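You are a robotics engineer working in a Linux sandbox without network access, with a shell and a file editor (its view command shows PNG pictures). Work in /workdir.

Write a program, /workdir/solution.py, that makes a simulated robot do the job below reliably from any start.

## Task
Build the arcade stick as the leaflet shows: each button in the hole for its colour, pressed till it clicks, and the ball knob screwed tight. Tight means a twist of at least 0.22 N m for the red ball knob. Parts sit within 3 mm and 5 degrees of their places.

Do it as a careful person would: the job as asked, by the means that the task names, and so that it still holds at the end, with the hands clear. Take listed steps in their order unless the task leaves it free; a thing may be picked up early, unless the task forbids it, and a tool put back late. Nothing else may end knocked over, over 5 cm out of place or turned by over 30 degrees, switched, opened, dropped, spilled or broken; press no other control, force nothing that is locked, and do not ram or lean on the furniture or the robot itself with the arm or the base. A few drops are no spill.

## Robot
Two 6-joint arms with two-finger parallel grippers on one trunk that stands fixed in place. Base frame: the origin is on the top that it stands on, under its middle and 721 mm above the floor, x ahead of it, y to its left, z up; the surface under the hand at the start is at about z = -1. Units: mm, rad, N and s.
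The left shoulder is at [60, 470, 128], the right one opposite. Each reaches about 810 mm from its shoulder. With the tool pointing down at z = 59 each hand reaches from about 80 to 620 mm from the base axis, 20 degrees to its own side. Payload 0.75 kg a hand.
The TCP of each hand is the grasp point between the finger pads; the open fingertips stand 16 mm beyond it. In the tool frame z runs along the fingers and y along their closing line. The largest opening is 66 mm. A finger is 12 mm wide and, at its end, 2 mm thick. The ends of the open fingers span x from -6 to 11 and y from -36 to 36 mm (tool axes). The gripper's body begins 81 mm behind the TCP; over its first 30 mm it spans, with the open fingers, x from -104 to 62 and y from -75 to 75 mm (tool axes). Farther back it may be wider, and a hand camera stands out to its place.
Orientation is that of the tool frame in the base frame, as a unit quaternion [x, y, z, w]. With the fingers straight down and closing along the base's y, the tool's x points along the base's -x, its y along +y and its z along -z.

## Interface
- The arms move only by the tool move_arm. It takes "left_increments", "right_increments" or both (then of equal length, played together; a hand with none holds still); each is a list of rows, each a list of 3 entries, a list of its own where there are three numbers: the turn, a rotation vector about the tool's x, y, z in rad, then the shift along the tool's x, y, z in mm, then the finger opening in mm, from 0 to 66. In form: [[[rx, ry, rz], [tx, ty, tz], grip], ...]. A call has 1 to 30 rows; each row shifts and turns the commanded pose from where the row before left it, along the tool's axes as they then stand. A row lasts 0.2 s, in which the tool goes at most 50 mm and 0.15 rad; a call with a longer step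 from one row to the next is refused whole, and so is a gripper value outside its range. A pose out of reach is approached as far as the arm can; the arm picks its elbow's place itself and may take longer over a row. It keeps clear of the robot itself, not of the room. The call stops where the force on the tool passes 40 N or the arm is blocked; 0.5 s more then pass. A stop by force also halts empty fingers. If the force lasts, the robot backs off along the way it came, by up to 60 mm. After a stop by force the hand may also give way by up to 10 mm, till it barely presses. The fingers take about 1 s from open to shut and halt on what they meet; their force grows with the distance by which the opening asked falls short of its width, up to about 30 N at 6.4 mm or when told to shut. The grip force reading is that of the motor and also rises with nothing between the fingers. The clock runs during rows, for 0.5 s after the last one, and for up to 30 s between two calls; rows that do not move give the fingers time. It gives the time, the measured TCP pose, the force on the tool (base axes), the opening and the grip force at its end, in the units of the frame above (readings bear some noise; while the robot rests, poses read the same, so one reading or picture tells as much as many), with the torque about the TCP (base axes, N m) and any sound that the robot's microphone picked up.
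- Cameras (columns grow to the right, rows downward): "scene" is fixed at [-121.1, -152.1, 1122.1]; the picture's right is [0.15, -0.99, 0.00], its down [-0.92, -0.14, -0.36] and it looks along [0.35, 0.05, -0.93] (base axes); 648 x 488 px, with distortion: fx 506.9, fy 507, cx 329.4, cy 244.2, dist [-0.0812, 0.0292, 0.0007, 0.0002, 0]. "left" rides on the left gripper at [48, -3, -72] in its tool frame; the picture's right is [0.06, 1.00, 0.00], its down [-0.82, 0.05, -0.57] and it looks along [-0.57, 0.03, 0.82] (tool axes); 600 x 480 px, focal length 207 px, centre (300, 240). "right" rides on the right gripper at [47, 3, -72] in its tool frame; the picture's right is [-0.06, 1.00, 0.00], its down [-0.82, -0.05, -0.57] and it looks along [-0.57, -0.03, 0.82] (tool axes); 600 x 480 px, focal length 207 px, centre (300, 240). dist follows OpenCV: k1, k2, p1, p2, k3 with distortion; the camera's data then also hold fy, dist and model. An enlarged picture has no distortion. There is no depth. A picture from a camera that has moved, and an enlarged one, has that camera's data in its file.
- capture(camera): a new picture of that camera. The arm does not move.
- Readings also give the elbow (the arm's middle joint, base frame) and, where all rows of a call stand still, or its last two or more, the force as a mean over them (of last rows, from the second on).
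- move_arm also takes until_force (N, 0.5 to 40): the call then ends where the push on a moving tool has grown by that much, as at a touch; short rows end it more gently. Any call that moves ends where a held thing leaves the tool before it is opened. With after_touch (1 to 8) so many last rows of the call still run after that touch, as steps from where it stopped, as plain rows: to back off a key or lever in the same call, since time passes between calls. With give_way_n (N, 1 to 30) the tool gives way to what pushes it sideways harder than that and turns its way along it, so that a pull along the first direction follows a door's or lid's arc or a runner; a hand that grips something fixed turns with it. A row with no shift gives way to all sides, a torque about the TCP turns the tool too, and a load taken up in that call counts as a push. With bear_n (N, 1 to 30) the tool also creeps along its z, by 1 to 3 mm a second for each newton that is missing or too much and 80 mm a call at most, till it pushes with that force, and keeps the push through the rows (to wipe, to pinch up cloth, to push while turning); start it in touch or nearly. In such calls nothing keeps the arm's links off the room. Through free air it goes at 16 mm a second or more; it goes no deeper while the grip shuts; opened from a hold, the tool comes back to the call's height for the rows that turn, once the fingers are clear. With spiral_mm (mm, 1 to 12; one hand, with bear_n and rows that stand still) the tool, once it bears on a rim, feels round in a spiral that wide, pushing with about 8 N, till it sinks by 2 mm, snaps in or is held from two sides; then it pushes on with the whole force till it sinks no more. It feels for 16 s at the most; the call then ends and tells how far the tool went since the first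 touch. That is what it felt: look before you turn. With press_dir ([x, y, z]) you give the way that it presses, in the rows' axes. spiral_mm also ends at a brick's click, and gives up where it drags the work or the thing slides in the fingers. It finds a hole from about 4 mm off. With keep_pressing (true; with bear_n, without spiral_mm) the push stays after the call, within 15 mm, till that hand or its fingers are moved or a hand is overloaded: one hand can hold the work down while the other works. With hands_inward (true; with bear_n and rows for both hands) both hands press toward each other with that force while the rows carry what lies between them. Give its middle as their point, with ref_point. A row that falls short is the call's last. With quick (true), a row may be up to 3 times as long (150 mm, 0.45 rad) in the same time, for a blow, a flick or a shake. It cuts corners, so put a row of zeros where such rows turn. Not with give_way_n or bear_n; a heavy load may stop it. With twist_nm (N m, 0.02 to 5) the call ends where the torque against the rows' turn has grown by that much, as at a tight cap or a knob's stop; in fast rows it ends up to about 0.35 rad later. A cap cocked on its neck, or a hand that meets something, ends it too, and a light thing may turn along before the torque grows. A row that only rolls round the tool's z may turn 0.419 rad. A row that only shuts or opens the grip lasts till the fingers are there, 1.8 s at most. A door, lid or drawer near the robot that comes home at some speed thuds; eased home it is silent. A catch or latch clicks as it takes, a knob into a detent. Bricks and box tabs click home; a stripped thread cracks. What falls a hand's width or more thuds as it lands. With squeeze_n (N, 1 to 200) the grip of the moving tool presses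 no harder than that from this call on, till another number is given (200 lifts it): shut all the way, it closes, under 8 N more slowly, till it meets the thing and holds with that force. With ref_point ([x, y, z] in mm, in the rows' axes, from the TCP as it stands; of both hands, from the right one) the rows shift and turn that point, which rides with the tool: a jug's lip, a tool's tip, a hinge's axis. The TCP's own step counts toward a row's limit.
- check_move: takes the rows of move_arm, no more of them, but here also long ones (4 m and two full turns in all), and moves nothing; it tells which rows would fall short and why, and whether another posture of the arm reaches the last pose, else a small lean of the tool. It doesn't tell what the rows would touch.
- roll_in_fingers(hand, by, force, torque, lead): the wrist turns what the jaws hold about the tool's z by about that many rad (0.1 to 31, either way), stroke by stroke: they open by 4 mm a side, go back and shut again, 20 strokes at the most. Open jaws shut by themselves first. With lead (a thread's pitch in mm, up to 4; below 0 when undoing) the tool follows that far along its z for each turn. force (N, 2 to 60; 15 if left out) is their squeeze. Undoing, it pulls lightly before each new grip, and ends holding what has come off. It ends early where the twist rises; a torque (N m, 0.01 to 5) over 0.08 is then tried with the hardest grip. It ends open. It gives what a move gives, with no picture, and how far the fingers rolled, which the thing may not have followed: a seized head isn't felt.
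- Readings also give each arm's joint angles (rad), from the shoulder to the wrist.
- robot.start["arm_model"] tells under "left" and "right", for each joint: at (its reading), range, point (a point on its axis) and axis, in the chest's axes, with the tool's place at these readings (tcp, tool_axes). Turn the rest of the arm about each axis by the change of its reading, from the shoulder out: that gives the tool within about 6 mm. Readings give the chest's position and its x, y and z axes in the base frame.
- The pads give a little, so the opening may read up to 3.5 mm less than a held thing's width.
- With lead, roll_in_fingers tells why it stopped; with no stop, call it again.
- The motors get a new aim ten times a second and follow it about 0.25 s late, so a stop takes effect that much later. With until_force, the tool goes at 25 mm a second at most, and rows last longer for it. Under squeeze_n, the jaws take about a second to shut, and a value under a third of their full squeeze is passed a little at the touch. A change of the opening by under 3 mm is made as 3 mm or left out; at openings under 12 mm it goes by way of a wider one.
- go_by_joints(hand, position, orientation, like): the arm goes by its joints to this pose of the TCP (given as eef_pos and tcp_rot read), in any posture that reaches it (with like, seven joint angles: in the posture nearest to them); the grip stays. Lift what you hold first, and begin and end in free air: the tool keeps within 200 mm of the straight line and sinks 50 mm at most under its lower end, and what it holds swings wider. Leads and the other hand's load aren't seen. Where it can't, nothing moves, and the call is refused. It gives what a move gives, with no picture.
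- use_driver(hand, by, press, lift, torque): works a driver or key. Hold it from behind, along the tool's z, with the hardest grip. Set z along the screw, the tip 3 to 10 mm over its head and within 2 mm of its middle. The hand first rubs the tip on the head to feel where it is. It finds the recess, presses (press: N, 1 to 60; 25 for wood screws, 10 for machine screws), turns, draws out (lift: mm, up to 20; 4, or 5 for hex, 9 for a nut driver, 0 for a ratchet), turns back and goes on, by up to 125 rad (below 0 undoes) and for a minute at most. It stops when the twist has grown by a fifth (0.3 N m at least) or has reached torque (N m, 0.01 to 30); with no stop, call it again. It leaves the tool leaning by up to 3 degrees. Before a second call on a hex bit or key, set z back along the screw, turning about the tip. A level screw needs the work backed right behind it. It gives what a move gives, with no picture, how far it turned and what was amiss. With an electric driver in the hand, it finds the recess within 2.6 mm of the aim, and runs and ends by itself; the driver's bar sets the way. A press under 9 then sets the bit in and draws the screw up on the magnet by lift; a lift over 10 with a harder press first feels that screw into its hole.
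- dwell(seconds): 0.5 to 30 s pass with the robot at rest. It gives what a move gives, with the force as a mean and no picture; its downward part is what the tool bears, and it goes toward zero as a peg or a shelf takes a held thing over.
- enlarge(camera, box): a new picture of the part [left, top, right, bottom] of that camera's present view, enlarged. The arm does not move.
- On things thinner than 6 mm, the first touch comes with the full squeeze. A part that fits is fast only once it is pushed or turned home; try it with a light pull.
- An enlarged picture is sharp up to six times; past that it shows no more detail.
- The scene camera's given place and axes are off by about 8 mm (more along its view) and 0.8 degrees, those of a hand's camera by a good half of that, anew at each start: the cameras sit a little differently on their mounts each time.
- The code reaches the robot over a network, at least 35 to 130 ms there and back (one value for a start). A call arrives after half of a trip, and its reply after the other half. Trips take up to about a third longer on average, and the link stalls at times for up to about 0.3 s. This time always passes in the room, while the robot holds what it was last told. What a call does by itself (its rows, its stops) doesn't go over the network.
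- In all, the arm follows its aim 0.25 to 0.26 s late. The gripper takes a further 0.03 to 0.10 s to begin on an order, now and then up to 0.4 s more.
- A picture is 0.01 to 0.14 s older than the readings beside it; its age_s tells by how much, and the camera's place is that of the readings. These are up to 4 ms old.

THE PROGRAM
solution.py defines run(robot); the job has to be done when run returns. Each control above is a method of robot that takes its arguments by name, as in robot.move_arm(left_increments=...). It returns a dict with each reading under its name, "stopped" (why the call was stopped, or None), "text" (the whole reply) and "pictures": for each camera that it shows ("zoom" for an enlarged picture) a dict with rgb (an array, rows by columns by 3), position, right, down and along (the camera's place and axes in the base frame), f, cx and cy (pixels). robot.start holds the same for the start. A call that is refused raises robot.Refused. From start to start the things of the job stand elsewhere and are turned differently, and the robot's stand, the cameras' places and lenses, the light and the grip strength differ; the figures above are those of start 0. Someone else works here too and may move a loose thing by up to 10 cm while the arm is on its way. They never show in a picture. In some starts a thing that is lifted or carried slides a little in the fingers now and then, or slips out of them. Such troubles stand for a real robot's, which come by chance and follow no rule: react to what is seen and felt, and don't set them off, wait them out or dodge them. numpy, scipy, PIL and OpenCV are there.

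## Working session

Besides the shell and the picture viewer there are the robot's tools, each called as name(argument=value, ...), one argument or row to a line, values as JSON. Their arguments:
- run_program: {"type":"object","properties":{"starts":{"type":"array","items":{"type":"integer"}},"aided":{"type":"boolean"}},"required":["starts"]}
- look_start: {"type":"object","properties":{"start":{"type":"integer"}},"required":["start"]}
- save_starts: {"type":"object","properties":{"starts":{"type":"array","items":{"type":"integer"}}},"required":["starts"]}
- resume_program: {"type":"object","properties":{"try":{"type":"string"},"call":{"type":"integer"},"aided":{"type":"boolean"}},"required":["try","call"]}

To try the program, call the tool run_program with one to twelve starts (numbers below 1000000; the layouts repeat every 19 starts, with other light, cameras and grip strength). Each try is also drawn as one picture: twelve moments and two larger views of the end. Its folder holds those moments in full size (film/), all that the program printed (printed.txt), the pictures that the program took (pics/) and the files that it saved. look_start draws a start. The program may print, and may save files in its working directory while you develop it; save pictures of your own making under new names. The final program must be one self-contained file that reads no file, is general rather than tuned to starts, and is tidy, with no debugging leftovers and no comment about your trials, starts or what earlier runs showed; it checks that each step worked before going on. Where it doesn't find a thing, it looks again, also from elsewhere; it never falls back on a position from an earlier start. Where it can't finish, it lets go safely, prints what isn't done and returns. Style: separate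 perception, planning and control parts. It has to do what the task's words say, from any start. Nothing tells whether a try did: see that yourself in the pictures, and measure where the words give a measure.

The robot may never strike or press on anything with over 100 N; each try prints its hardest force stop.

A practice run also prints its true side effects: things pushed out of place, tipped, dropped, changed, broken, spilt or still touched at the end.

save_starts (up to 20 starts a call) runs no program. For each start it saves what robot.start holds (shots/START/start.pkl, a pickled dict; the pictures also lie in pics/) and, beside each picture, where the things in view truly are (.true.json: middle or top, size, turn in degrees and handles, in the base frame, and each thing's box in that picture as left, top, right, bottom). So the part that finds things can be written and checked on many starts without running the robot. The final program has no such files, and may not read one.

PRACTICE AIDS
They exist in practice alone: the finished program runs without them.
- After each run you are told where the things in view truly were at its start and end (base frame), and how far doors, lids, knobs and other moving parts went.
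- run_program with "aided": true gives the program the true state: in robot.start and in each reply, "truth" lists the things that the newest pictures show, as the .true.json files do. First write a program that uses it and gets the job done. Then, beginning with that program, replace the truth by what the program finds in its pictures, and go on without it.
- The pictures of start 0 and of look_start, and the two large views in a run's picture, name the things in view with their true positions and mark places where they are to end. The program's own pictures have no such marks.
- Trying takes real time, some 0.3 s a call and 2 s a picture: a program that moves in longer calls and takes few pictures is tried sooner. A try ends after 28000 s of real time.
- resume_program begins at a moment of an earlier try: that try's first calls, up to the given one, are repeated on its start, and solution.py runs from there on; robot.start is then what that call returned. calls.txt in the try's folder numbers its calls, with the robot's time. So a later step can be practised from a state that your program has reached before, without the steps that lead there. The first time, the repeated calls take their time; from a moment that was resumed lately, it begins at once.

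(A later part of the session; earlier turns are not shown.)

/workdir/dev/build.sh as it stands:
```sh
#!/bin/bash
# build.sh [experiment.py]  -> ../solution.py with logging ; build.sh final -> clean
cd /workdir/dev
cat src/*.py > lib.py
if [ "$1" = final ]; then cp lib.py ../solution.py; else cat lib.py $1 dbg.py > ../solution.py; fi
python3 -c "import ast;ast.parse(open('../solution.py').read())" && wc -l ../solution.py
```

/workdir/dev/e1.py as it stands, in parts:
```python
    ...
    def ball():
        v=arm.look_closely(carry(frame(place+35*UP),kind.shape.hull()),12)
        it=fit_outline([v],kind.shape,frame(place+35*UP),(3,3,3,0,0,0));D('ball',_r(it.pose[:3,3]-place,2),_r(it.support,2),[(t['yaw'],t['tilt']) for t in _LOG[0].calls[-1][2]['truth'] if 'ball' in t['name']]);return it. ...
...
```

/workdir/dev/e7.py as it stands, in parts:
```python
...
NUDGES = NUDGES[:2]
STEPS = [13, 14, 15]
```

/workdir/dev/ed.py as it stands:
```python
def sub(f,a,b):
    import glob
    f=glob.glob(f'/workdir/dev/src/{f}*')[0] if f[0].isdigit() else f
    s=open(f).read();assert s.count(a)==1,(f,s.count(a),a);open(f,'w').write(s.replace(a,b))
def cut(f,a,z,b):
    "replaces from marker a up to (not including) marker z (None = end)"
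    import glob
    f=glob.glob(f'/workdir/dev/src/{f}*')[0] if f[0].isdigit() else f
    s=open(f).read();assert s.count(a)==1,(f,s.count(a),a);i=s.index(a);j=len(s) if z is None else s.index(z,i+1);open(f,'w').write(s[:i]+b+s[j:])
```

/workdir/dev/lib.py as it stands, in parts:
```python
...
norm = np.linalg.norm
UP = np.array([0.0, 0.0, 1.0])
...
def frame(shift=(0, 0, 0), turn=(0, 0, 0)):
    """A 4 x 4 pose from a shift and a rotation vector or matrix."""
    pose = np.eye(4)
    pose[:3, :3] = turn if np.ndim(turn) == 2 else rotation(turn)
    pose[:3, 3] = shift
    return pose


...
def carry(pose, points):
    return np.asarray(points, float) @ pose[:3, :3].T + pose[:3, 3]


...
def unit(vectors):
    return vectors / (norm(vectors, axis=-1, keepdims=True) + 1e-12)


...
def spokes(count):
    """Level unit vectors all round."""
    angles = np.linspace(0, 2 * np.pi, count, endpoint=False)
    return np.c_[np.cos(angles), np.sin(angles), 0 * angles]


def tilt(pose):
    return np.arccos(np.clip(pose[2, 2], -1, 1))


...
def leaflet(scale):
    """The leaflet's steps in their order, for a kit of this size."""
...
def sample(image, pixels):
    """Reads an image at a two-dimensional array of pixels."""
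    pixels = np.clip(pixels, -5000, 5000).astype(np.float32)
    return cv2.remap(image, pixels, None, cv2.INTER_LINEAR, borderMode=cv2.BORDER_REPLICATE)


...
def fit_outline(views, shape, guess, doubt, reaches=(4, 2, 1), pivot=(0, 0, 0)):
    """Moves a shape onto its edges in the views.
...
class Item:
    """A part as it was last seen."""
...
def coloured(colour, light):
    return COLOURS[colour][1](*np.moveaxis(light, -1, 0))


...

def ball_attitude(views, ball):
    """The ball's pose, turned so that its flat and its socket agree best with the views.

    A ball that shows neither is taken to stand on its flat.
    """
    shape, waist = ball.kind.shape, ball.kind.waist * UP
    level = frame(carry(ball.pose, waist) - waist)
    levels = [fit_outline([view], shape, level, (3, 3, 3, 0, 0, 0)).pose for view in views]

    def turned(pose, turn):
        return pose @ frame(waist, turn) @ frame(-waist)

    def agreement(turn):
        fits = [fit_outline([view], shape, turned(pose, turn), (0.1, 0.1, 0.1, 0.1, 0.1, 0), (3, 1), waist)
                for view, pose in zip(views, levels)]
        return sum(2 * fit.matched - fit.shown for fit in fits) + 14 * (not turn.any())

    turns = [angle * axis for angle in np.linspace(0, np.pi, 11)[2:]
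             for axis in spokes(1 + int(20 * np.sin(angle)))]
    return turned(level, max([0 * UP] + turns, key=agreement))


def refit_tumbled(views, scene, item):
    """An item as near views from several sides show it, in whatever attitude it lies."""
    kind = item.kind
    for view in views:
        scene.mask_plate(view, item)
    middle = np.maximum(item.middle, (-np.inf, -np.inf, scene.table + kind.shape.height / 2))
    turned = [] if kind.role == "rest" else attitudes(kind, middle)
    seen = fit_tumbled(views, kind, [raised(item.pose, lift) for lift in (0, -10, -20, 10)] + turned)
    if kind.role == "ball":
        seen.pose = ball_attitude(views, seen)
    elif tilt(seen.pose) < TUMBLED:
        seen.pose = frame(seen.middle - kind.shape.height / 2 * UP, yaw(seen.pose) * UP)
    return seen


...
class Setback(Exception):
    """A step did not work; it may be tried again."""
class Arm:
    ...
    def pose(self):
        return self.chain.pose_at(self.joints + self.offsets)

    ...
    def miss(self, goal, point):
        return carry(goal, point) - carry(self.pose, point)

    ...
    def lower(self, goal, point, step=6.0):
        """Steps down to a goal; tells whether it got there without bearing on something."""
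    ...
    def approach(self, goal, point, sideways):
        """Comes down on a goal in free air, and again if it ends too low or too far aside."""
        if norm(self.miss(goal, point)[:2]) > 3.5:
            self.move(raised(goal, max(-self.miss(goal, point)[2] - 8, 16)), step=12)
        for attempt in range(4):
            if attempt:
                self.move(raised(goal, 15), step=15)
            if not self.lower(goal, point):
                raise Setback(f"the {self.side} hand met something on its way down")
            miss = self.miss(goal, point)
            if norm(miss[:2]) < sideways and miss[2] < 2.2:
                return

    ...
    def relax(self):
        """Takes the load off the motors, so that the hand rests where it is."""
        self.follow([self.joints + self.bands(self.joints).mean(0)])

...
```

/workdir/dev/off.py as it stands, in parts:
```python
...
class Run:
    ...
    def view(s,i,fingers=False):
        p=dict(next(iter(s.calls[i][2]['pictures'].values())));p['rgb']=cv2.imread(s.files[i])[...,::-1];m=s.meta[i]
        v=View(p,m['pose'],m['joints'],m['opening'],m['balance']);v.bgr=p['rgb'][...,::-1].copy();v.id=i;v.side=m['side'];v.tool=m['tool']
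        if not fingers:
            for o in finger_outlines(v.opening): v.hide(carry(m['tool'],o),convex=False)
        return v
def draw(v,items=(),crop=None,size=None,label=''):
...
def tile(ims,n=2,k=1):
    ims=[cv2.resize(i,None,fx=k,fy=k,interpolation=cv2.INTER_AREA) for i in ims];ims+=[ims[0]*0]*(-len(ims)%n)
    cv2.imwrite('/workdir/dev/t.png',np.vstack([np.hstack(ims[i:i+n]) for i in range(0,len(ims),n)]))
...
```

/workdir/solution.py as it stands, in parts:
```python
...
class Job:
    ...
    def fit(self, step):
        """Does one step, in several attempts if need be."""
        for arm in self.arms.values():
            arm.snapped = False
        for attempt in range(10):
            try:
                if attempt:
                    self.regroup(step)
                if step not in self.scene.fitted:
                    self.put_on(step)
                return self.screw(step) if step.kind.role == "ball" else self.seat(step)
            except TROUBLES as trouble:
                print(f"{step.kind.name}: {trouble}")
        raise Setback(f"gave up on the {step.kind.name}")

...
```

run_program(
  starts=[10,11,12,14,18,19],
  aided=true,
)

```text
start 10: the program ran to its end; ended at 3091 s after 1787 calls; force stops 0; side effects: none; picture: runs/032_start10/film.png
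truly, at the start (base frame, mm): arcade stick case middle [338.0, 29.0, 42.0], turned -57.0 degrees; wrist rest middle [384.0, 337.0, 11.0], turned -81.0 degrees; dust washer middle [318.0, 275.0, 12.0], turned -81.0 degrees; shaft sleeve middle [309.0, 330.0, 19.0], turned -81.0 degrees; small white button middle [225.0, 286.0, 20.0], turned -81.0 degrees; small black button middle [210.0, 381.0, 20.0], turned -81.0 degrees; small black button middle [233.0, 239.0, 20.0], turned -81.0 degrees; small white button middle [217.0, 334.0, 20.0], turned -81.0 degrees; large red button middle [384.0, -336.0, 20.0], turned -81.0 degrees; large yellow button middle [295.0, -221.0, 20.0], turned -81.0 degrees; large blue button middle [442.0, -262.0, 20.0], turned -81.0 degrees; large green button middle [315.0, -347.0, 20.0], turned -81.0 degrees; large blue button middle [363.0, -210.0, 20.0], turned -81.0 degrees; large green button middle [432.0, -198.0, 20.0], turned -81.0 degrees; large red button middle [305.0, -284.0, 20.0], turned -81.0 degrees; large yellow button middle [374.0, -273.0, 20.0], turned -81.0 degrees
truly, at the end (base frame, mm): arcade stick case middle [338.0, 29.0, 42.0], turned -57.0 degrees; wrist rest middle [383.0, 337.0, 11.0], turned -81.0 degrees; dust washer middle [289.0, 106.0, 45.0], turned 5.0 degrees; shaft sleeve middle [289.0, 106.0, 62.0], turned -76.0 degrees; small white button middle [224.0, 287.0, 20.0], turned -81.0 degrees; small black button middle [209.0, 381.0, 20.0], turned -81.0 degrees; small black button middle [232.0, 239.0, 20.0], turned -81.0 degrees; small white button middle [217.0, 334.0, 20.0], turned -81.0 degrees; large red button middle [384.0, -336.0, 20.0], turned -81.0 degrees; large yellow button middle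 [295.0, -221.0, 20.0], turned -81.0 degrees; large blue button middle [442.0, -262.0, 20.0], turned -81.0 degrees; large green button middle [315.0, -347.0, 20.0], turned -81.0 degrees; large blue button middle [363.0, -210.0, 20.0], turned -81.0 degrees; large green button middle [432.0, -198.0, 20.0], turned -81.0 degrees; large red button middle [305.0, -284.0, 20.0], turned -81.0 degrees; large yellow button middle [374.0, -273.0, 20.0], turned -81.0 degrees
dust washer: it is not in its place
ball knob: it is out of reach
ball knob: it was not found
FAILED gave up on the ball knob
The arcade stick is built.
calls 1788 sim 3091.0 real 3420 cpu 479

start 11: the program ran to its end; ended at 951 s after 571 calls; force stops 0; side effects: none; picture: runs/032_start11/film.png
truly, at the start (base frame, mm): arcade stick case middle [224.0, 53.0, 41.0], turned -89.0 degrees; wrist rest middle [395.0, 308.0, 11.0], turned -110.0 degrees; dust washer middle [309.0, 287.0, 12.0], turned -110.0 degrees; shaft sleeve middle [327.0, 338.0, 18.0], turned -110.0 degrees; small white button middle [235.0, 341.0, 19.0], turned -110.0 degrees; small black button middle [267.0, 429.0, 19.0], turned -110.0 degrees; small black button middle [219.0, 297.0, 19.0], turned -110.0 degrees; small white button middle [251.0, 385.0, 19.0], turned -110.0 degrees; large red button middle [133.0, -290.0, 19.0], turned -103.0 degrees; large yellow button middle [91.0, -156.0, 19.0], turned -103.0 degrees; large blue button middle [215.0, -248.0, 19.0], turned -103.0 degrees; large green button middle [64.0, -274.0, 19.0], turned -103.0 degrees; large blue button middle [160.0, -173.0, 19.0], turned -103.0 degrees; large green button middle [229.0, -189.0, 19.0], turned -103.0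 degrees; large red button middle [77.0, -215.0, 19.0], turned -103.0 degrees; large yellow button middle [146.0, -231.0, 19.0], turned -103.0 degrees
truly, at the end (base frame, mm): arcade stick case middle [224.0, 53.0, 41.0], turned -89.0 degrees; wrist rest middle [391.0, 312.0, 11.0], turned -109.0 degrees; dust washer middle [221.0, 144.0, 44.0], turned -59.0 degrees; shaft sleeve middle [354.0, 371.0, 10.0], turned 109.0 degrees; small white button middle [231.0, 343.0, 19.0], turned -109.0 degrees; small black button middle [262.0, 432.0, 19.0], turned -109.0 degrees; small black button middle [216.0, 299.0, 19.0], turned -109.0 degrees; small white button middle [247.0, 387.0, 19.0], turned -109.0 degrees; large red button middle [133.0, -290.0, 19.0], turned -103.0 degrees; large yellow button middle [91.0, -156.0, 19.0], turned -103.0 degrees; large blue button middle [215.0, -248.0, 19.0], turned -103.0 degrees; large green button middle [64.0, -274.0, 19.0], turned -103.0 degrees; large blue button middle [160.0, -173.0, 19.0], turned -103.0 degrees; large green button middle [229.0, -189.0, 19.0], turned -103.0 degrees; large red button middle [77.0, -215.0, 19.0], turned -103.0 degrees; large yellow button middle [146.0, -231.0, 19.0], turned -103.0 degrees
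shaft sleeve: it is out of reach
FAILED gave up on the shaft sleeve
ball knob: it is not in its place
FAILED gave up on the ball knob
The arcade stick is built.
calls 572 sim 951.4 real 1145 cpu 175

start 12: the program ran to its end; ended at 560 s after 373 calls; force stops 0; side effects: none; picture: runs/032_start12/film.png
truly, at the start (base frame, mm): arcade stick case middle [280.0, -25.0, 40.0], turned -80.0 degrees; wrist rest middle [397.0, 300.0, 10.0], turned -89.0 degrees; dust washer middle [325.0, 251.0, 11.0], turned -89.0 degrees; shaft sleeve middle [325.0, 304.0, 17.0], turned -89.0 degrees; small white button middle [238.0, 275.0, 19.0], turned -89.0 degrees; small black button middle [236.0, 367.0, 19.0], turned -89.0 degrees; small black button middle [239.0, 228.0, 19.0], turned -89.0 degrees; small white button middle [237.0, 321.0, 19.0], turned -89.0 degrees; large red button middle [312.0, -360.0, 19.0], turned -90.0 degrees; large yellow button middle [242.0, -246.0, 19.0], turned -90.0 degrees; large blue button middle [382.0, -303.0, 19.0], turned -90.0 degrees; large green button middle [242.0, -360.0, 19.0], turned -90.0 degrees; large blue button middle [312.0, -246.0, 19.0], turned -90.0 degrees; large green button middle [382.0, -246.0, 19.0], turned -90.0 degrees; large red button middle [242.0, -303.0, 19.0], turned -90.0 degrees; large yellow button middle [312.0, -303.0, 19.0], turned -90.0 degrees
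truly, at the end (base frame, mm): arcade stick case middle [280.0, -25.0, 40.0], turned -80.0 degrees; wrist rest middle [395.0, 301.0, 10.0], turned -89.0 degrees; dust washer middle [265.0, 63.0, 43.0], turned 146.0 degrees; shaft sleeve middle [265.0, 62.0, 60.0], turned -86.0 degrees; small white button middle [236.0, 275.0, 19.0], turned -89.0 degrees; small black button middle [234.0, 368.0, 19.0], turned -89.0 degrees; small black button middle [237.0, 229.0, 19.0], turned -89.0 degrees; small white button middle [235.0, 322.0, 19.0], turned -89.0 degrees; large red button middle [312.0, -360.0, 19.0], turned -90.0 degrees; large yellow button middle [242.0, -246.0, 19.0], turned -90.0 degrees; large blue button middle [382.0, -303.0, 19.0], turned -90.0 degrees; large green button middle [242.0, -360.0, 19.0], turned -90.0 degrees; large blue button middle [312.0, -246.0, 19.0], turned -90.0 degrees; large green button middle [382.0, -246.0, 19.0], turned -90.0 degrees; large red button middle [242.0, -303.0, 19.0], turned -90.0 degrees; large yellow button middle [312.0, -303.0, 19.0], turned -90.0 degrees
dust washer: it is not in its place
FAILED gave up on the ball knob
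The arcade stick is built.
calls 374 sim 559.9 real 683 cpu 81

start 14: the program ran to its end; ended at 779 s after 458 calls; force stops 0; side effects: none; picture: runs/032_start14/film.png
truly, at the start (base frame, mm): arcade stick case middle [348.0, -17.0, 43.0], turned -80.0 degrees; wrist rest middle [375.0, 304.0, 11.0], turned -77.0 degrees; dust washer middle [309.0, 235.0, 12.0], turned -77.0 degrees; shaft sleeve middle [296.0, 292.0, 18.0], turned -77.0 degrees; small white button middle [211.0, 241.0, 20.0], turned -77.0 degrees; small black button middle [188.0, 340.0, 20.0], turned -77.0 degrees; small black button middle [222.0, 192.0, 20.0], turned -77.0 degrees; small white button middle [200.0, 290.0, 20.0], turned -77.0 degrees; large red button middle [388.0, -394.0, 20.0], turned -83.0 degrees; large yellow button middle [295.0, -283.0, 20.0], turned -83.0 degrees; large blue button middle [460.0, -325.0, 20.0], turned -83.0 degrees; large green button middle [309.0, -403.0, 20.0], turned -83.0 degrees; large blue button middle [374.0, -274.0, 20.0], turned -83.0 degrees; large green button middle [453.0, -265.0, 20.0], turned -83.0 degrees; large red button middle [302.0, -343.0, 20.0], turned -83.0 degrees; large yellow button middle [381.0, -334.0, 20.0], turned -83.0 degrees
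truly, at the end (base frame, mm): arcade stick case middle [348.0, -17.0, 43.0], turned -80.0 degrees; wrist rest middle [374.0, 305.0, 11.0], turned -77.0 degrees; dust washer middle [331.0, 78.0, 47.0], turned 41.0 degrees; shaft sleeve middle [304.0, 140.0, 1.0], turned -70.0 degrees; small white button middle [210.0, 241.0, 20.0], turned -77.0 degrees; small black button middle [188.0, 340.0, 20.0], turned -77.0 degrees; small black button middle [222.0, 192.0, 20.0], turned -77.0 degrees; small white button middle [199.0, 291.0, 20.0], turned -77.0 degrees; large red button middle [388.0, -394.0, 20.0], turned -83.0 degrees; large yellow button middle [295.0, -283.0, 20.0], turned -83.0 degrees; large blue button middle [460.0, -325.0, 20.0], turned -83.0 degrees; large green button middle [309.0, -403.0, 20.0], turned -83.0 degrees; large blue button middle [374.0, -274.0, 20.0], turned -83.0 degrees; large green button middle [453.0, -265.0, 20.0], turned -83.0 degrees; large red button middle [302.0, -343.0, 20.0], turned -83.0 degrees; large yellow button middle [381.0, -334.0, 20.0], turned -83.0 degrees
shaft sleeve: it is not in its place
shaft sleeve: it is out of reach
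FAILED gave up on the shaft sleeve
ball knob: it is not in its place
ball knob: it does not go in
ball knob: a pose is out of the left arm's reach
FAILED gave up on the ball knob
The arcade stick is built.
calls 459 sim 778.6 real 915 cpu 170

start 18: the program ran to its end; ended at 495 s after 347 calls; force stops 0; side effects: none; picture: runs/032_start18/film.png
truly, at the start (base frame, mm): arcade stick case middle [213.0, -23.0, 40.0], turned -95.0 degrees; wrist rest middle [254.0, 273.0, 11.0], turned -77.0 degrees; dust washer middle [196.0, 210.0, 12.0], turned -77.0 degrees; shaft sleeve middle [184.0, 261.0, 17.0], turned -77.0 degrees; small white button middle [107.0, 214.0, 19.0], turned -77.0 degrees; small black button middle [86.0, 303.0, 19.0], turned -77.0 degrees; small black button middle [117.0, 170.0, 19.0], turned -77.0 degrees; small white button middle [96.0, 259.0, 19.0], turned -77.0 degrees; large red button middle [305.0, -392.0, 19.0], turned -77.0 degrees; large yellow button middle [207.0, -295.0, 19.0], turned -77.0 degrees; large blue button middle [363.0, -318.0, 19.0], turned -77.0 degrees; large green button middle [234.0, -409.0, 19.0], turned -77.0 degrees; large blue button middle [278.0, -278.0, 19.0], turned -77.0 degrees; large green button middle [349.0, -261.0, 19.0], turned -77.0 degrees; large red button middle [220.0, -352.0, 19.0], turned -77.0 degrees; large yellow button middle [291.0, -335.0, 19.0], turned -77.0 degrees
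truly, at the end (base frame, mm): arcade stick case middle [213.0, -23.0, 40.0], turned -95.0 degrees; wrist rest middle [254.0, 275.0, 11.0], turned -77.0 degrees; dust washer middle [220.0, 64.0, 43.0], turned 162.0 degrees; shaft sleeve middle [220.0, 64.0, 59.0], turned -57.0 degrees; small white button middle [105.0, 215.0, 19.0], turned -76.0 degrees; small black button middle [84.0, 304.0, 19.0], turned -76.0 degrees; small black button middle [116.0, 171.0, 19.0], turned -76.0 degrees; small white button middle [95.0, 259.0, 19.0], turned -76.0 degrees; large red button middle [305.0, -392.0, 19.0], turned -77.0 degrees; large yellow button middle [207.0, -295.0, 19.0], turned -77.0 degrees; large blue button middle [363.0, -318.0, 19.0], turned -77.0 degrees; large green button middle [234.0, -409.0, 19.0], turned -77.0 degrees; large blue button middle [278.0, -278.0, 19.0], turned -77.0 degrees; large green button middle [349.0, -261.0, 19.0], turned -77.0 degrees; large red button middle [220.0, -352.0, 19.0], turned -77.0 degrees; large yellow button middle [291.0, -335.0, 19.0], turned -77.0 degrees
dust washer: it is not in its place
FAILED gave up on the ball knob
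The arcade stick is built.
calls 348 sim 495.4 real 621 cpu 100

start 19: the program ran to its end; ended at 928 s after 604 calls; force stops 0; side effects: none; picture: runs/032_start19/film.png
truly, at the start (base frame, mm): arcade stick case middle [302.0, 5.0, 43.0], turned -71.0 degrees; wrist rest middle [321.0, 312.0, 14.0], turned -79.0 degrees; dust washer middle [260.0, 252.0, 15.0], turned -79.0 degrees; shaft sleeve middle [250.0, 304.0, 21.0], turned -79.0 degrees; small white button middle [172.0, 260.0, 22.0], turned -79.0 degrees; small black button middle [154.0, 350.0, 22.0], turned -79.0 degrees; small black button middle [180.0, 216.0, 22.0], turned -79.0 degrees; small white button middle [163.0, 305.0, 22.0], turned -79.0 degrees; large red button middle [344.0, -356.0, 22.0], turned -79.0 degrees; large yellow button middle [250.0, -251.0, 22.0], turned -79.0 degrees; large blue button middle [404.0, -283.0, 22.0], turned -79.0 degrees; large green button middle [273.0, -370.0, 22.0], turned -79.0 degrees; large blue button middle [321.0, -237.0, 22.0], turned -79.0 degrees; large green button middle [392.0, -223.0, 22.0], turned -79.0 degrees; large red button middle [261.0, -310.0, 22.0], turned -79.0 degrees; large yellow button middle [333.0, -296.0, 22.0], turned -79.0 degrees
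truly, at the end (base frame, mm): arcade stick case middle [302.0, 5.0, 43.0], turned -71.0 degrees; wrist rest middle [320.0, 313.0, 14.0], turned -79.0 degrees; dust washer middle [274.0, 88.0, 46.0], turned -84.0 degrees; shaft sleeve middle [273.0, 87.0, 63.0], turned -67.0 degrees; small white button middle [171.0, 261.0, 22.0], turned -79.0 degrees; small black button middle [153.0, 350.0, 22.0], turned -79.0 degrees; small black button middle [180.0, 216.0, 22.0], turned -79.0 degrees; small white button middle [162.0, 305.0, 22.0], turned -79.0 degrees; large red button middle [344.0, -356.0, 22.0], turned -79.0 degrees; large yellow button middle [250.0, -251.0, 22.0], turned -79.0 degrees; large blue button middle [404.0, -283.0, 22.0], turned -79.0 degrees; large green button middle [273.0, -370.0, 22.0], turned -79.0 degrees; large blue button middle [321.0, -237.0, 22.0], turned -79.0 degrees; large green button middle [392.0, -223.0, 22.0], turned -79.0 degrees; large red button middle [261.0, -310.0, 22.0], turned -79.0 degrees; large yellow button middle [333.0, -296.0, 22.0], turned -79.0 degrees
dust washer: it is not in its place
shaft sleeve: it is not in its place
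ball knob: it is not in its place
ball knob: it is out of reach
FAILED gave up on the ball knob
The arcade stick is built.
calls 605 sim 928.3 real 1115 cpu 151
```

```bash
cd /workdir/dev; for s in 12 18 19 11; do n=$(grep "STEP 15" ../runs/032_start$s/out.txt | awk '{print $NF}'); echo "-- $s"; W=125 ./lg 032_start$s $n 9999 'inspected|SETBACK|take|set down' | sed 's/ball knob/B/g' | sed -n 3,10p; done
```

```text
-- 12
182 inspected [180,182] [('B',331,348,1,1,'tilt0.00?'),('B',322,356,10,0.67,'tilt0.94')] ('TRUE','wrist rest'
182 take left [321.5,355.5,9.8] heading -43.6 lean 0.5
194 set down [195,37.1,41.8] (-52.7,0.0)
210 inspected [208,210] [('B',196,36,42,1,'tilt0.01?'),('B',192,44,45,0.81,'tilt0.63')] ('TRUE','shaft sleeve
210 take left [191.7,44.1,45.3] heading -192.8 lean -0.4
219 SETBACK the left hand met something on its way down
228 inspected [226,228] [('B',197,36,39,1,'tilt0.00?'),('B',192,44,45,0.77,'tilt0.63')] ('TRUE','shaft sleeve
228 take left [191.8,44.1,45.5] heading -192.8 lean -0.4
-- 18
198 take left [196.1,271.4,2.7] heading -75.6 lean 0.0
206 SETBACK the left hand met something on its way down
215 take left [196.2,271.3,2.5] heading -75.6 lean 0.0
223 SETBACK the left hand met something on its way down
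232 take left [196.1,271.3,2.3] heading -75.6 lean 0.0
240 SETBACK the left hand met something on its way down
249 take left [196.1,271,2.5] heading -75.6 lean 0.0
257 SETBACK the left hand met something on its way down
-- 19
232 SETBACK it is not in its place
245 inspected [239,241,243,245] [('B',345,121,43,1,'tilt0.00?'),('B',354,110,59,0.83,'tilt1.57')] ('TRUE','du
245 take left [354.2,109.7,59.1] heading -40.8 lean -1.0
264 set down [216.9,51.1,44.3] (-59.5,1.45)
280 inspected [276,278,280] [('B',224,37,58,1,'tilt1.46?'),('B',223,71,54,0.89,'tilt1.26')] ('TRUE','shaft sl
280 take left [222.8,70.8,54.1] heading 52.2 lean -0.7
296 set down [216.9,51.1,44.3] (-69.5,0.15)
312 inspected [308,310,312] [('B',219,51,44,1,'tilt0.15?'),('B',218,30,66,0.89,'tilt1.88')] ('TRUE','shaft sl
-- 11
235 SETBACK it is not in its place
244 take left [84.3,211.1,-5.4] heading -34.6 lean 0.0
263 set down [153.2,163.1,42.4] (-53.1,0.0)
276 inspected [274,276] [('B',154,162,44,1,'tilt0.01?'),('B',158,152,63,0.77,'tilt1.88')] ('TRUE','dust washe
276 take left [157.7,151.6,62.8] heading -82.9 lean -1.2
287 set down [157.2,6.4,42.4] (-88.2,1.45)
299 inspected [297,299] [('B',158,-9,57,1,'tilt1.45?'),('B',154,-1,71,0.69,'tilt2.51')] ('TRUE','arcade stick
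299 take left [153.7,-0.8,71] heading -118.7 lean -1.8
```

```bash
cd /workdir/dev && W=125 ./lg 032_start18 196 206 | tail -6;  W=125 ./lg 032_start12 214 219| tail -4; python3 - <<'EOF'
from off import *
ims=[]
for name,ids in(('032_start19',(239,241,243,245,276,278,280,308,310,312)),('032_start12',(180,182,208,210)),('032_start18',(198,))):
    r=Run(name)
    for i in ids:
        n=[n for n in r.notes if isinstance(n[1],int) and n[1]==i][-1];k=leaflet(n[3])[-1].kind;p=n[2][0][1]
        v=r.view(i);v.bgr=(255*(v.bgr/255)**.7).astype(np.uint8)
        ims.append(draw(v,[(k.shape,p)],(carry(p,k.waist*UP),28 if i!=198 else 50),220))
tile(ims,5)
EOF
```

```text
202 down 6.3 err [-1,0.3,25.4] F [1,-0,4]  
203 down 6.4 err [0.3,-0.3,19.2] F [0,-0,4]  
204 down 6.4 err [-0,0.3,12.2] F [0,-0,3]  
205 down 6.1 err [0.4,0,6.1] F [1,-1,2]  
206 down 6.1 err [0.3,0.2,2.4] F [-2,5,14]  
206 SETBACK the left hand met something on its way down
217 down 6.2 err [0.3,-0.2,6.1] F [1,-2,2]  
218 down 6.1 err [0,-0.6,1.4] F [1,-3,7]  
219 down 1.4 err [-0.1,-0.8,1.1] F [2,-9,14]  
219 SETBACK the left hand met something on its way down
```

View /workdir/dev/t.png

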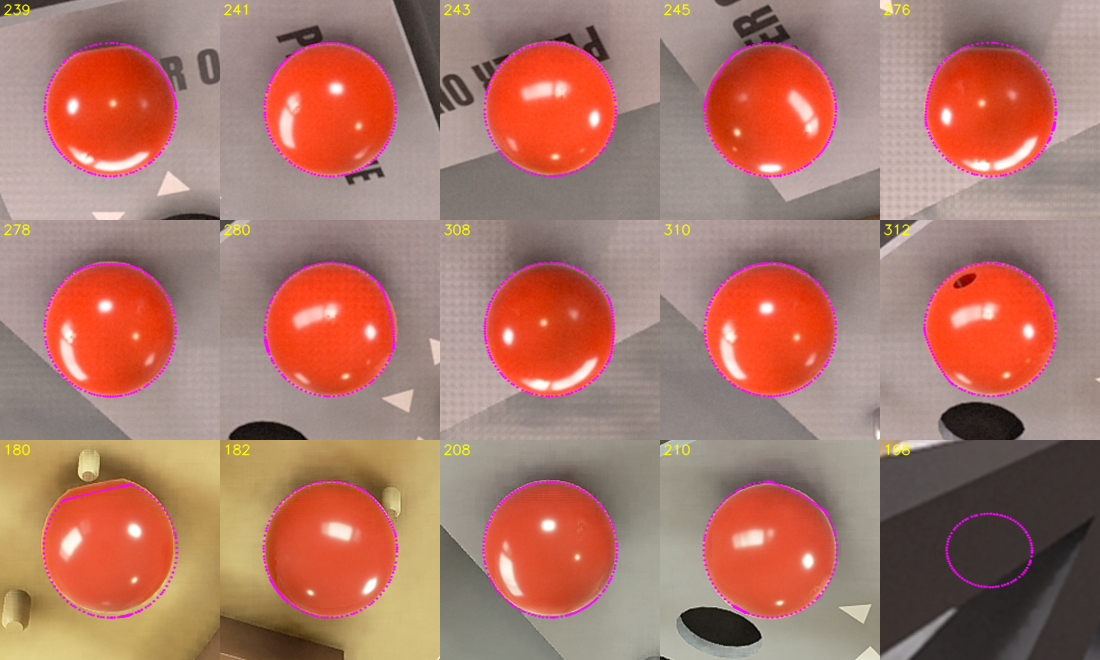

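```bash
cd /workdir/dev && python3 - <<'EOF'
from ed import *
cut('20','def ball_attitude(','def refit_tumbled(','''def ball_attitude(views, ball):
    """The ball's pose, turned so that its flat and its socket agree best with the views.

    A ball that shows neither is taken to stand on its flat.
    """
    kind, waist = ball.kind, ball.kind.waist * UP
    level = frame(carry(ball.pose, waist) - waist)
    turns = np.vstack([angle * spokes(60) for angle in np.linspace(0, np.pi, 31)])
    flats = Rotation.from_rotvec(turns).apply(-UP)
    votes = 4.0 * (norm(turns, axis=1) == 0)
    for view in views:
        centre = carry(fit_outline([view], kind.shape, level, (3, 3, 3, 0, 0, 0)).pose, waist)
        sight = unit(view.pose[:3, 3] - centre)
        rim = unit(spokes(72) - np.outer(spokes(72) @ sight, sight))
        pixels = view.pixels(centre + (kind.shape.radius - 0.8) * rim)[None]
        bare = np.where(coloured(kind.colour, sample(view.light, pixels)), -0.5, 1)
        votes += (flats @ rim.T > 0.92) @ (bare * sample(view.clear, pixels))[0]
        red = sample(view.light, view.pixels(centre + kind.waist * flats)[None])[0, :, 0]
        votes += (flats @ sight > 0.3) * np.where(red < 0.4 * np.median(red), 12, -6)
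    return level @ frame(waist, turns[votes > votes.max() - 0.1].mean(0)) @ frame(-waist)


''')
sub('40','''            if not self.lower(goal, point):
                raise Setback(f"the {self.side} hand met something on its way down")
''','''            if not self.lower(goal, point):
                if self.miss(goal, point)[2] < -3:
                    raise Setback(f"the {self.side} hand met something on its way down")
                return self.relax()
''')
EOF
./build.sh; cat > q2.py <<'EOF'
from off import *
ims=[]
for name,groups in(('032_start19',((239,241,243,245),(276,278,280),(308,310,312))),('032_start12',((180,182),(208,210))),('032_start11',((274,276),(297,299)))):
    r=Run(name)
    for ids in groups:
        n=[n for n in r.notes if isinstance(n[1],int) and n[1]==ids[0]][-1];k=leaflet(n[3])[-1].kind
        vs=[r.view(i) for i in ids];p=ball_attitude(vs,Item(k,n[2][0][1]))
        for v in vs: ims.append(draw(v,[(k.shape,p)],(carry(p,k.waist*UP),23),170,f'{tilt(p):.2f}'))
tile(ims,6)
EOF
python3 q2.py
```

```text
2188 ../solution.py
```

View /workdir/dev/t.png

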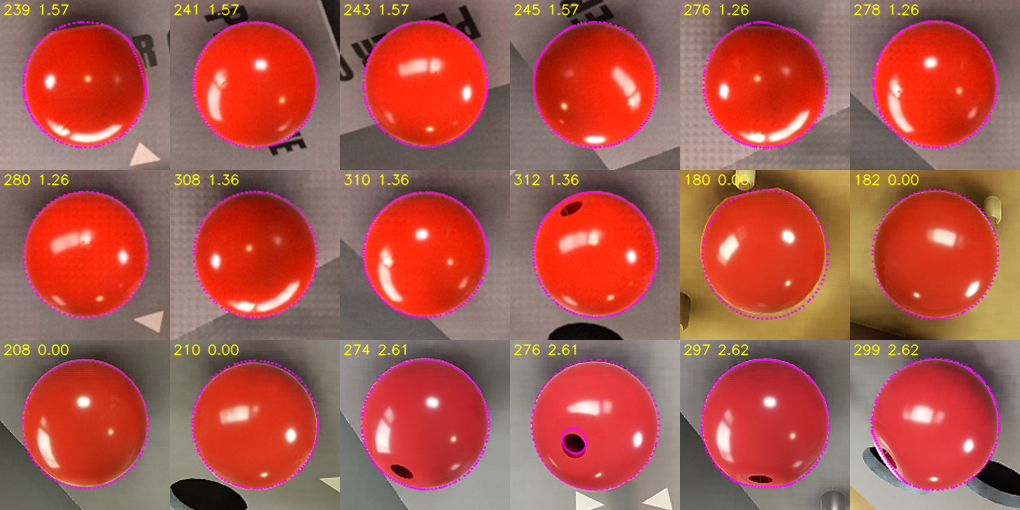

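```bash
cd /workdir/dev && python3 - <<'EOF'
from ed import *
sub('20','''    return level @ frame(waist, turns[votes > votes.max() - 0.1].mean(0)) @ frame(-waist)
''','''    tied = (votes > votes.max() - 0.1) & (norm(turns - turns[votes.argmax()], axis=1) < 0.6)
    return level @ frame(waist, turns[tied].mean(0)) @ frame(-waist)
''')
sub('e7.py','STEPS = [13, 14, 15]','STEPS = [12, 15]')
EOF
./build.sh e7.py; sed -i 's/for attempt in range(10):/for attempt in range(5):/' ../solution.py
```

```text
2221 ../solution.py
```

run_program(
  starts=[10,11,12,14,18,19],
  aided=true,
)

```text
start 10: the program ran to its end; ended at 534 s after 433 calls; force stops 0; side effects: none; picture: runs/033_start10/film.png
truly, at the start (base frame, mm): arcade stick case middle [338.0, 29.0, 42.0], turned -57.0 degrees; wrist rest middle [384.0, 337.0, 11.0], turned -81.0 degrees; dust washer middle [318.0, 275.0, 12.0], turned -81.0 degrees; shaft sleeve middle [309.0, 330.0, 19.0], turned -81.0 degrees; small white button middle [225.0, 286.0, 20.0], turned -81.0 degrees; small black button middle [210.0, 381.0, 20.0], turned -81.0 degrees; small black button middle [233.0, 239.0, 20.0], turned -81.0 degrees; small white button middle [217.0, 334.0, 20.0], turned -81.0 degrees; large red button middle [384.0, -336.0, 20.0], turned -81.0 degrees; large yellow button middle [295.0, -221.0, 20.0], turned -81.0 degrees; large blue button middle [442.0, -262.0, 20.0], turned -81.0 degrees; large green button middle [315.0, -347.0, 20.0], turned -81.0 degrees; large blue button middle [363.0, -210.0, 20.0], turned -81.0 degrees; large green button middle [432.0, -198.0, 20.0], turned -81.0 degrees; large red button middle [305.0, -284.0, 20.0], turned -81.0 degrees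; large yellow button middle [374.0, -273.0, 20.0], turned -81.0 degrees
truly, at the end (base frame, mm): arcade stick case middle [338.0, 29.0, 42.0], turned -57.0 degrees; wrist rest middle [299.0, -49.0, 51.0], turned -57.0 degrees; dust washer middle [317.0, 276.0, 12.0], turned -80.0 degrees; shaft sleeve middle [308.0, 330.0, 19.0], turned -81.0 degrees; small white button middle [225.0, 286.0, 20.0], turned -81.0 degrees; small black button middle [209.0, 381.0, 20.0], turned -81.0 degrees; small black button middle [232.0, 239.0, 20.0], turned -81.0 degrees; small white button middle [217.0, 334.0, 20.0], turned -81.0 degrees; large red button middle [384.0, -336.0, 20.0], turned -81.0 degrees; large yellow button middle [295.0, -221.0, 20.0], turned -81.0 degrees; large blue button middle [442.0, -262.0, 20.0], turned -81.0 degrees; large green button middle [315.0, -347.0, 20.0], turned -81.0 degrees; large blue button middle [363.0, -210.0, 20.0], turned -81.0 degrees; large green button middle [432.0, -198.0, 20.0], turned -81.0 degrees; large red button middle [305.0, -284.0, 20.0], turned -81.0 degrees; large yellow button middle [374.0, -273.0, 20.0], turned -81.0 degrees
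ball knob: it does not go in
FAILED gave up on the ball knob
The arcade stick is built.
calls 434 sim 534.1 real 567 cpu 41

start 11: the program ran to its end; ended at 607 s after 448 calls; force stops 0; side effects: none; picture: runs/033_start11/film.png
truly, at the start (base frame, mm): arcade stick case middle [224.0, 53.0, 41.0], turned -89.0 degrees; wrist rest middle [395.0, 308.0, 11.0], turned -110.0 degrees; dust washer middle [309.0, 287.0, 12.0], turned -110.0 degrees; shaft sleeve middle [327.0, 338.0, 18.0], turned -110.0 degrees; small white button middle [235.0, 341.0, 19.0], turned -110.0 degrees; small black button middle [267.0, 429.0, 19.0], turned -110.0 degrees; small black button middle [219.0, 297.0, 19.0], turned -110.0 degrees; small white button middle [251.0, 385.0, 19.0], turned -110.0 degrees; large red button middle [133.0, -290.0, 19.0], turned -103.0 degrees; large yellow button middle [91.0, -156.0, 19.0], turned -103.0 degrees; large blue button middle [215.0, -248.0, 19.0], turned -103.0 degrees; large green button middle [64.0, -274.0, 19.0], turned -103.0 degrees; large blue button middle [160.0, -173.0, 19.0], turned -103.0 degrees; large green button middle [229.0, -189.0, 19.0], turned -103.0 degrees; large red button middle [77.0, -215.0, 19.0], turned -103.0 degrees; large yellow button middle [146.0, -231.0, 19.0], turned -103.0 degrees
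truly, at the end (base frame, mm): arcade stick case middle [224.0, 53.0, 41.0], turned -89.0 degrees; wrist rest middle [150.0, 7.0, 50.0], turned -88.0 degrees; dust washer middle [309.0, 287.0, 12.0], turned -110.0 degrees; shaft sleeve middle [327.0, 338.0, 18.0], turned -109.0 degrees; small white button middle [233.0, 342.0, 19.0], turned -116.0 degrees; small black button middle [266.0, 429.0, 19.0], turned -110.0 degrees; small black button middle [212.0, 292.0, 19.0], turned -103.0 degrees; small white button middle [250.0, 385.0, 19.0], turned -110.0 degrees; large red button middle [133.0, -290.0, 19.0], turned -103.0 degrees; large yellow button middle [91.0, -156.0, 19.0], turned -103.0 degrees; large blue button middle [215.0, -248.0, 19.0], turned -103.0 degrees; large green button middle [64.0, -274.0, 19.0], turned -103.0 degrees; large blue button middle [160.0, -173.0, 19.0], turned -103.0 degrees; large green button middle [229.0, -189.0, 19.0], turned -103.0 degrees; large red button middle [77.0, -215.0, 19.0], turned -103.0 degrees; large yellow button middle [146.0, -231.0, 19.0], turned -103.0 degrees
ball knob: it does not go in
The arcade stick is built.
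calls 449 sim 606.8 real 666 cpu 34

start 12: the program ran to its end; ended at 455 s after 366 calls; force stops 1, the hardest at 48 N; side effects: none; picture: runs/033_start12/film.png
truly, at the start (base frame, mm): arcade stick case middle [280.0, -25.0, 40.0], turned -80.0 degrees; wrist rest middle [397.0, 300.0, 10.0], turned -89.0 degrees; dust washer middle [325.0, 251.0, 11.0], turned -89.0 degrees; shaft sleeve middle [325.0, 304.0, 17.0], turned -89.0 degrees; small white button middle [238.0, 275.0, 19.0], turned -89.0 degrees; small black button middle [236.0, 367.0, 19.0], turned -89.0 degrees; small black button middle [239.0, 228.0, 19.0], turned -89.0 degrees; small white button middle [237.0, 321.0, 19.0], turned -89.0 degrees; large red button middle [312.0, -360.0, 19.0], turned -90.0 degrees; large yellow button middle [242.0, -246.0, 19.0], turned -90.0 degrees; large blue button middle [382.0, -303.0, 19.0], turned -90.0 degrees; large green button middle [242.0, -360.0, 19.0], turned -90.0 degrees; large blue button middle [312.0, -246.0, 19.0], turned -90.0 degrees; large green button middle [382.0, -246.0, 19.0], turned -90.0 degrees; large red button middle [242.0, -303.0, 19.0], turned -90.0 degrees; large yellow button middle [312.0, -303.0, 19.0], turned -90.0 degrees
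truly, at the end (base frame, mm): arcade stick case middle [280.0, -25.0, 40.0], turned -80.0 degrees; wrist rest middle [214.0, -81.0, 49.0], turned -80.0 degrees; dust washer middle [325.0, 251.0, 11.0], turned -89.0 degrees; shaft sleeve middle [324.0, 304.0, 17.0], turned -89.0 degrees; small white button middle [237.0, 275.0, 19.0], turned -89.0 degrees; small black button middle [235.0, 367.0, 19.0], turned -89.0 degrees; small black button middle [238.0, 228.0, 19.0], turned -89.0 degrees; small white button middle [236.0, 321.0, 19.0], turned -89.0 degrees; large red button middle [312.0, -360.0, 19.0], turned -90.0 degrees; large yellow button middle [242.0, -246.0, 19.0], turned -90.0 degrees; large blue button middle [382.0, -303.0, 19.0], turned -90.0 degrees; large green button middle [242.0, -360.0, 19.0], turned -90.0 degrees; large blue button middle [312.0, -246.0, 19.0], turned -90.0 degrees; large green button middle [382.0, -246.0, 19.0], turned -90.0 degrees; large red button middle [242.0, -303.0, 19.0], turned -90.0 degrees; large yellow button middle [312.0, -303.0, 19.0], turned -90.0 degrees
ball knob: it is not in its place
ball knob: the fingers did not close on it
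ball knob: it does not go in
FAILED gave up on the ball knob
The arcade stick is built.
calls 367 sim 455.5 real 480 cpu 35

start 14: the program ran to its end; ended at 337 s after 198 calls; force stops 0; side effects: none; picture: runs/033_start14/film.png
truly, at the start (base frame, mm): arcade stick case middle [348.0, -17.0, 43.0], turned -80.0 degrees; wrist rest middle [375.0, 304.0, 11.0], turned -77.0 degrees; dust washer middle [309.0, 235.0, 12.0], turned -77.0 degrees; shaft sleeve middle [296.0, 292.0, 18.0], turned -77.0 degrees; small white button middle [211.0, 241.0, 20.0], turned -77.0 degrees; small black button middle [188.0, 340.0, 20.0], turned -77.0 degrees; small black button middle [222.0, 192.0, 20.0], turned -77.0 degrees; small white button middle [200.0, 290.0, 20.0], turned -77.0 degrees; large red button middle [388.0, -394.0, 20.0], turned -83.0 degrees; large yellow button middle [295.0, -283.0, 20.0], turned -83.0 degrees; large blue button middle [460.0, -325.0, 20.0], turned -83.0 degrees; large green button middle [309.0, -403.0, 20.0], turned -83.0 degrees; large blue button middle [374.0, -274.0, 20.0], turned -83.0 degrees; large green button middle [453.0, -265.0, 20.0], turned -83.0 degrees; large red button middle [302.0, -343.0, 20.0], turned -83.0 degrees; large yellow button middle [381.0, -334.0, 20.0], turned -83.0 degrees
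truly, at the end (base frame, mm): arcade stick case middle [348.0, -17.0, 43.0], turned -80.0 degrees; wrist rest middle [277.0, -78.0, 53.0], turned -80.0 degrees; dust washer middle [289.0, 257.0, 4.0], turned -179.0 degrees; shaft sleeve middle [296.0, 292.0, 18.0], turned -105.0 degrees; small white button middle [211.0, 241.0, 20.0], turned -77.0 degrees; small black button middle [181.0, 341.0, 20.0], turned -54.0 degrees; small black button middle [222.0, 192.0, 20.0], turned -77.0 degrees; small white button middle [199.0, 290.0, 20.0], turned -77.0 degrees; large red button middle [388.0, -394.0, 20.0], turned -83.0 degrees; large yellow button middle [295.0, -283.0, 20.0], turned -83.0 degrees; large blue button middle [460.0, -325.0, 20.0], turned -83.0 degrees; large green button middle [309.0, -403.0, 20.0], turned -83.0 degrees; large blue button middle [374.0, -274.0, 20.0], turned -83.0 degrees; large green button middle [453.0, -265.0, 20.0], turned -83.0 degrees; large red button middle [302.0, -343.0, 20.0], turned -83.0 degrees; large yellow button middle [381.0, -334.0, 20.0], turned -83.0 degrees
ball knob: it was not found
FAILED gave up on the ball knob
The arcade stick is built.
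calls 199 sim 337.3 real 351 cpu 78

start 18: the program ran to its end; ended at 1362 s after 896 calls; force stops 0; side effects: none; picture: runs/033_start18/film.png
truly, at the start (base frame, mm): arcade stick case middle [213.0, -23.0, 40.0], turned -95.0 degrees; wrist rest middle [254.0, 273.0, 11.0], turned -77.0 degrees; dust washer middle [196.0, 210.0, 12.0], turned -77.0 degrees; shaft sleeve middle [184.0, 261.0, 17.0], turned -77.0 degrees; small white button middle [107.0, 214.0, 19.0], turned -77.0 degrees; small black button middle [86.0, 303.0, 19.0], turned -77.0 degrees; small black button middle [117.0, 170.0, 19.0], turned -77.0 degrees; small white button middle [96.0, 259.0, 19.0], turned -77.0 degrees; large red button middle [305.0, -392.0, 19.0], turned -77.0 degrees; large yellow button middle [207.0, -295.0, 19.0], turned -77.0 degrees; large blue button middle [363.0, -318.0, 19.0], turned -77.0 degrees; large green button middle [234.0, -409.0, 19.0], turned -77.0 degrees; large blue button middle [278.0, -278.0, 19.0], turned -77.0 degrees; large green button middle [349.0, -261.0, 19.0], turned -77.0 degrees; large red button middle [220.0, -352.0, 19.0], turned -77.0 degrees; large yellow button middle [291.0, -335.0, 19.0], turned -77.0 degrees
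truly, at the end (base frame, mm): arcade stick case middle [213.0, -23.0, 40.0], turned -95.0 degrees; wrist rest middle [138.0, -60.0, 49.0], turned -95.0 degrees; dust washer middle [184.0, 164.0, 5.0], turned 124.0 degrees; shaft sleeve middle [183.0, 262.0, 17.0], turned -76.0 degrees; small white button middle [106.0, 215.0, 19.0], turned -76.0 degrees; small black button middle [85.0, 304.0, 19.0], turned -76.0 degrees; small black button middle [117.0, 171.0, 19.0], turned -76.0 degrees; small white button middle [95.0, 259.0, 19.0], turned -76.0 degrees; large red button middle [305.0, -392.0, 19.0], turned -77.0 degrees; large yellow button middle [207.0, -295.0, 19.0], turned -77.0 degrees; large blue button middle [363.0, -318.0, 19.0], turned -77.0 degrees; large green button middle [234.0, -409.0, 19.0], turned -77.0 degrees; large blue button middle [278.0, -278.0, 19.0], turned -77.0 degrees; large green button middle [349.0, -261.0, 19.0], turned -77.0 degrees; large red button middle [220.0, -352.0, 19.0], turned -77.0 degrees; large yellow button middle [291.0, -335.0, 19.0], turned -77.0 degrees
ball knob: it is out of reach
FAILED gave up on the ball knob
The arcade stick is built.
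calls 897 sim 1361.7 real 1412 cpu 80

start 19: the program ran to its end; ended at 1120 s after 820 calls; force stops 0; side effects: none; picture: runs/033_start19/film.png
truly, at the start (base frame, mm): arcade stick case middle [302.0, 5.0, 43.0], turned -71.0 degrees; wrist rest middle [321.0, 312.0, 14.0], turned -79.0 degrees; dust washer middle [260.0, 252.0, 15.0], turned -79.0 degrees; shaft sleeve middle [250.0, 304.0, 21.0], turned -79.0 degrees; small white button middle [172.0, 260.0, 22.0], turned -79.0 degrees; small black button middle [154.0, 350.0, 22.0], turned -79.0 degrees; small black button middle [180.0, 216.0, 22.0], turned -79.0 degrees; small white button middle [163.0, 305.0, 22.0], turned -79.0 degrees; large red button middle [344.0, -356.0, 22.0], turned -79.0 degrees; large yellow button middle [250.0, -251.0, 22.0], turned -79.0 degrees; large blue button middle [404.0, -283.0, 22.0], turned -79.0 degrees; large green button middle [273.0, -370.0, 22.0], turned -79.0 degrees; large blue button middle [321.0, -237.0, 22.0], turned -79.0 degrees; large green button middle [392.0, -223.0, 22.0], turned -79.0 degrees; large red button middle [261.0, -310.0, 22.0], turned -79.0 degrees; large yellow button middle [333.0, -296.0, 22.0], turned -79.0 degrees
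truly, at the end (base frame, mm): arcade stick case middle [302.0, 5.0, 43.0], turned -71.0 degrees; wrist rest middle [247.0, -59.0, 52.0], turned -71.0 degrees; dust washer middle [260.0, 253.0, 15.0], turned -78.0 degrees; shaft sleeve middle [249.0, 304.0, 21.0], turned -79.0 degrees; small white button middle [171.0, 258.0, 22.0], turned -80.0 degrees; small black button middle [153.0, 350.0, 22.0], turned -79.0 degrees; small black button middle [180.0, 216.0, 22.0], turned -79.0 degrees; small white button middle [159.0, 307.0, 22.0], turned -79.0 degrees; large red button middle [344.0, -356.0, 22.0], turned -79.0 degrees; large yellow button middle [250.0, -251.0, 22.0], turned -79.0 degrees; large blue button middle [404.0, -283.0, 22.0], turned -79.0 degrees; large green button middle [273.0, -370.0, 22.0], turned -79.0 degrees; large blue button middle [321.0, -237.0, 22.0], turned -79.0 degrees; large green button middle [392.0, -223.0, 22.0], turned -79.0 degrees; large red button middle [261.0, -310.0, 22.0], turned -79.0 degrees; large yellow button middle [333.0, -296.0, 22.0], turned -79.0 degrees
ball knob: it does not go in
ball knob: it is out of reach
FAILED gave up on the ball knob
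The arcade stick is built.
calls 821 sim 1119.5 real 1150 cpu 81
```

```bash
cd /workdir/dev && k=$(./lg 033_start12 0 9999 'STOPPED [^T]' | head -1 | awk '{print $1}'); W=130 ./lg 033_start12 $((k-4)) $((k+1)); for s in 10 18 19 12; do n=$(grep "STEP 15" ../runs/033_start$s/out.txt | awk '{print $NF}'); echo "-- $s"; W=200 ./lg 033_start$s $n 9999 'inspected|SETBACK|take|set down' | sed -E "s/.*inspected (\[[0-9,]*\]).*\),\('ball knob',(.*)\)\] .*/I\1(\2)/; s/.*take (.).* heading (.*) lean (.*)/T\1\3/; s/.*set down .*,([0-9.]*)\)/S\1/; s/.*SETBACK.* (\w+ \w+)$/!\1/; s/'//g" | head -24 | tr '\n' ' '; echo; done
```

```text
173 down 6.3 err [0.3,0.8,27] F [-1,-1,2]  
174 down 6.7 err [-0.5,0.6,15.1] F [1,-1,3]  
175 down 5.0 err [-17.9,136.7,131.5] F [-0,-2,2]  
176 down 6.0 err [-31.5,82.7,31.6] F [-2,-2,3]  
177 STOPPED stopped in row 9 (left hand): the force on the tool passed its limit at 48 N (the readings are from after the stop); t
178 down 6.3 err [-38.8,55.4,-42.2] F [0,1,-2]  
-- 10
Tl0.0 !its way I[118,120](303,248,16,0.71,tilt1.36) Tl-0.9 S0.3 I[142,144](230,61,44,0.55) Tl0.0 S0.0 I[183,185](213,84,43,0.63) Tl0.0 S0.0 !go in I[225,227](215,86,43,0.68) Tl0.0 S0.0 I[258,260](214,84,44,0.73) Tl0.0 S0.0 !go in I[296,298](214,99,43,0.69) Tl0.0 S0.0 I[327,329](216,86,43,0.71) Tl0.0 
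-- 18
Tl0.0 !its way I[131,133](214,145,25,0.76,tilt2.66) Tl-2.1 S1.7 I[158,160,162](160,55,58,0.72,tilt1.59) Tl-0.9 S0.3 I[187,189,191](153,61,50,0.73,tilt1.15) Tl-0.7 S0.15 I[213,215,217](153,52,54,0.73,tilt1.41) Tl-0.8 S0.15 I[242,244,246](150,50,53,0.74,tilt1.41) Tl-0.8 S0.15 I[270,272,274](156,53,55,0.71,tilt1.41) Tl-0.8 !of reach S0.15 I[302,304,306](158,47,51,0.67,tilt1.26) Tl-0.7 S0.15 
-- 19
Tl0.0 !its way Tl0.0 S0.0 I[181,183,185](333,128,73,0.91,tilt2.62) Tl-1.9 S1.45 I[207,209,211](204,63,43,0.08,tilt1.68) Tl0.0 S0.0 !go in I[262,264,266](333,130,75,0.83,tilt3.04) Tl-2.3 S1.7 I[301,303,305](224,47,60,0.84,tilt1.46) Tl-0.8 S0.3 I[327,329,331](198,50,67,0.01,tilt2.17) Tl0.0 S0.0 I[369,371,373](335,128,45,0.84) Tl0.0 S0.0 !go in 
-- 12
Tl0.0 !its way !its place Tl0.0 S0.0 I[139,141](185,70,71,0.71,tilt2.62) Tl-1.9 !on it I[187,189](186,70,71,0.73,tilt2.62) Tl-1.9 S1.45 I[211,213](185,45,44,0.79) Tl0.0 S0.0 I[250,252](190,58,43,0.82) Tl0.0 S0.0 !go in I[288,290](205,72,42,0.74) Tl0.0 S0.0 I[329,331](187,78,43,0.72) Tl0.0 S0.0 
```

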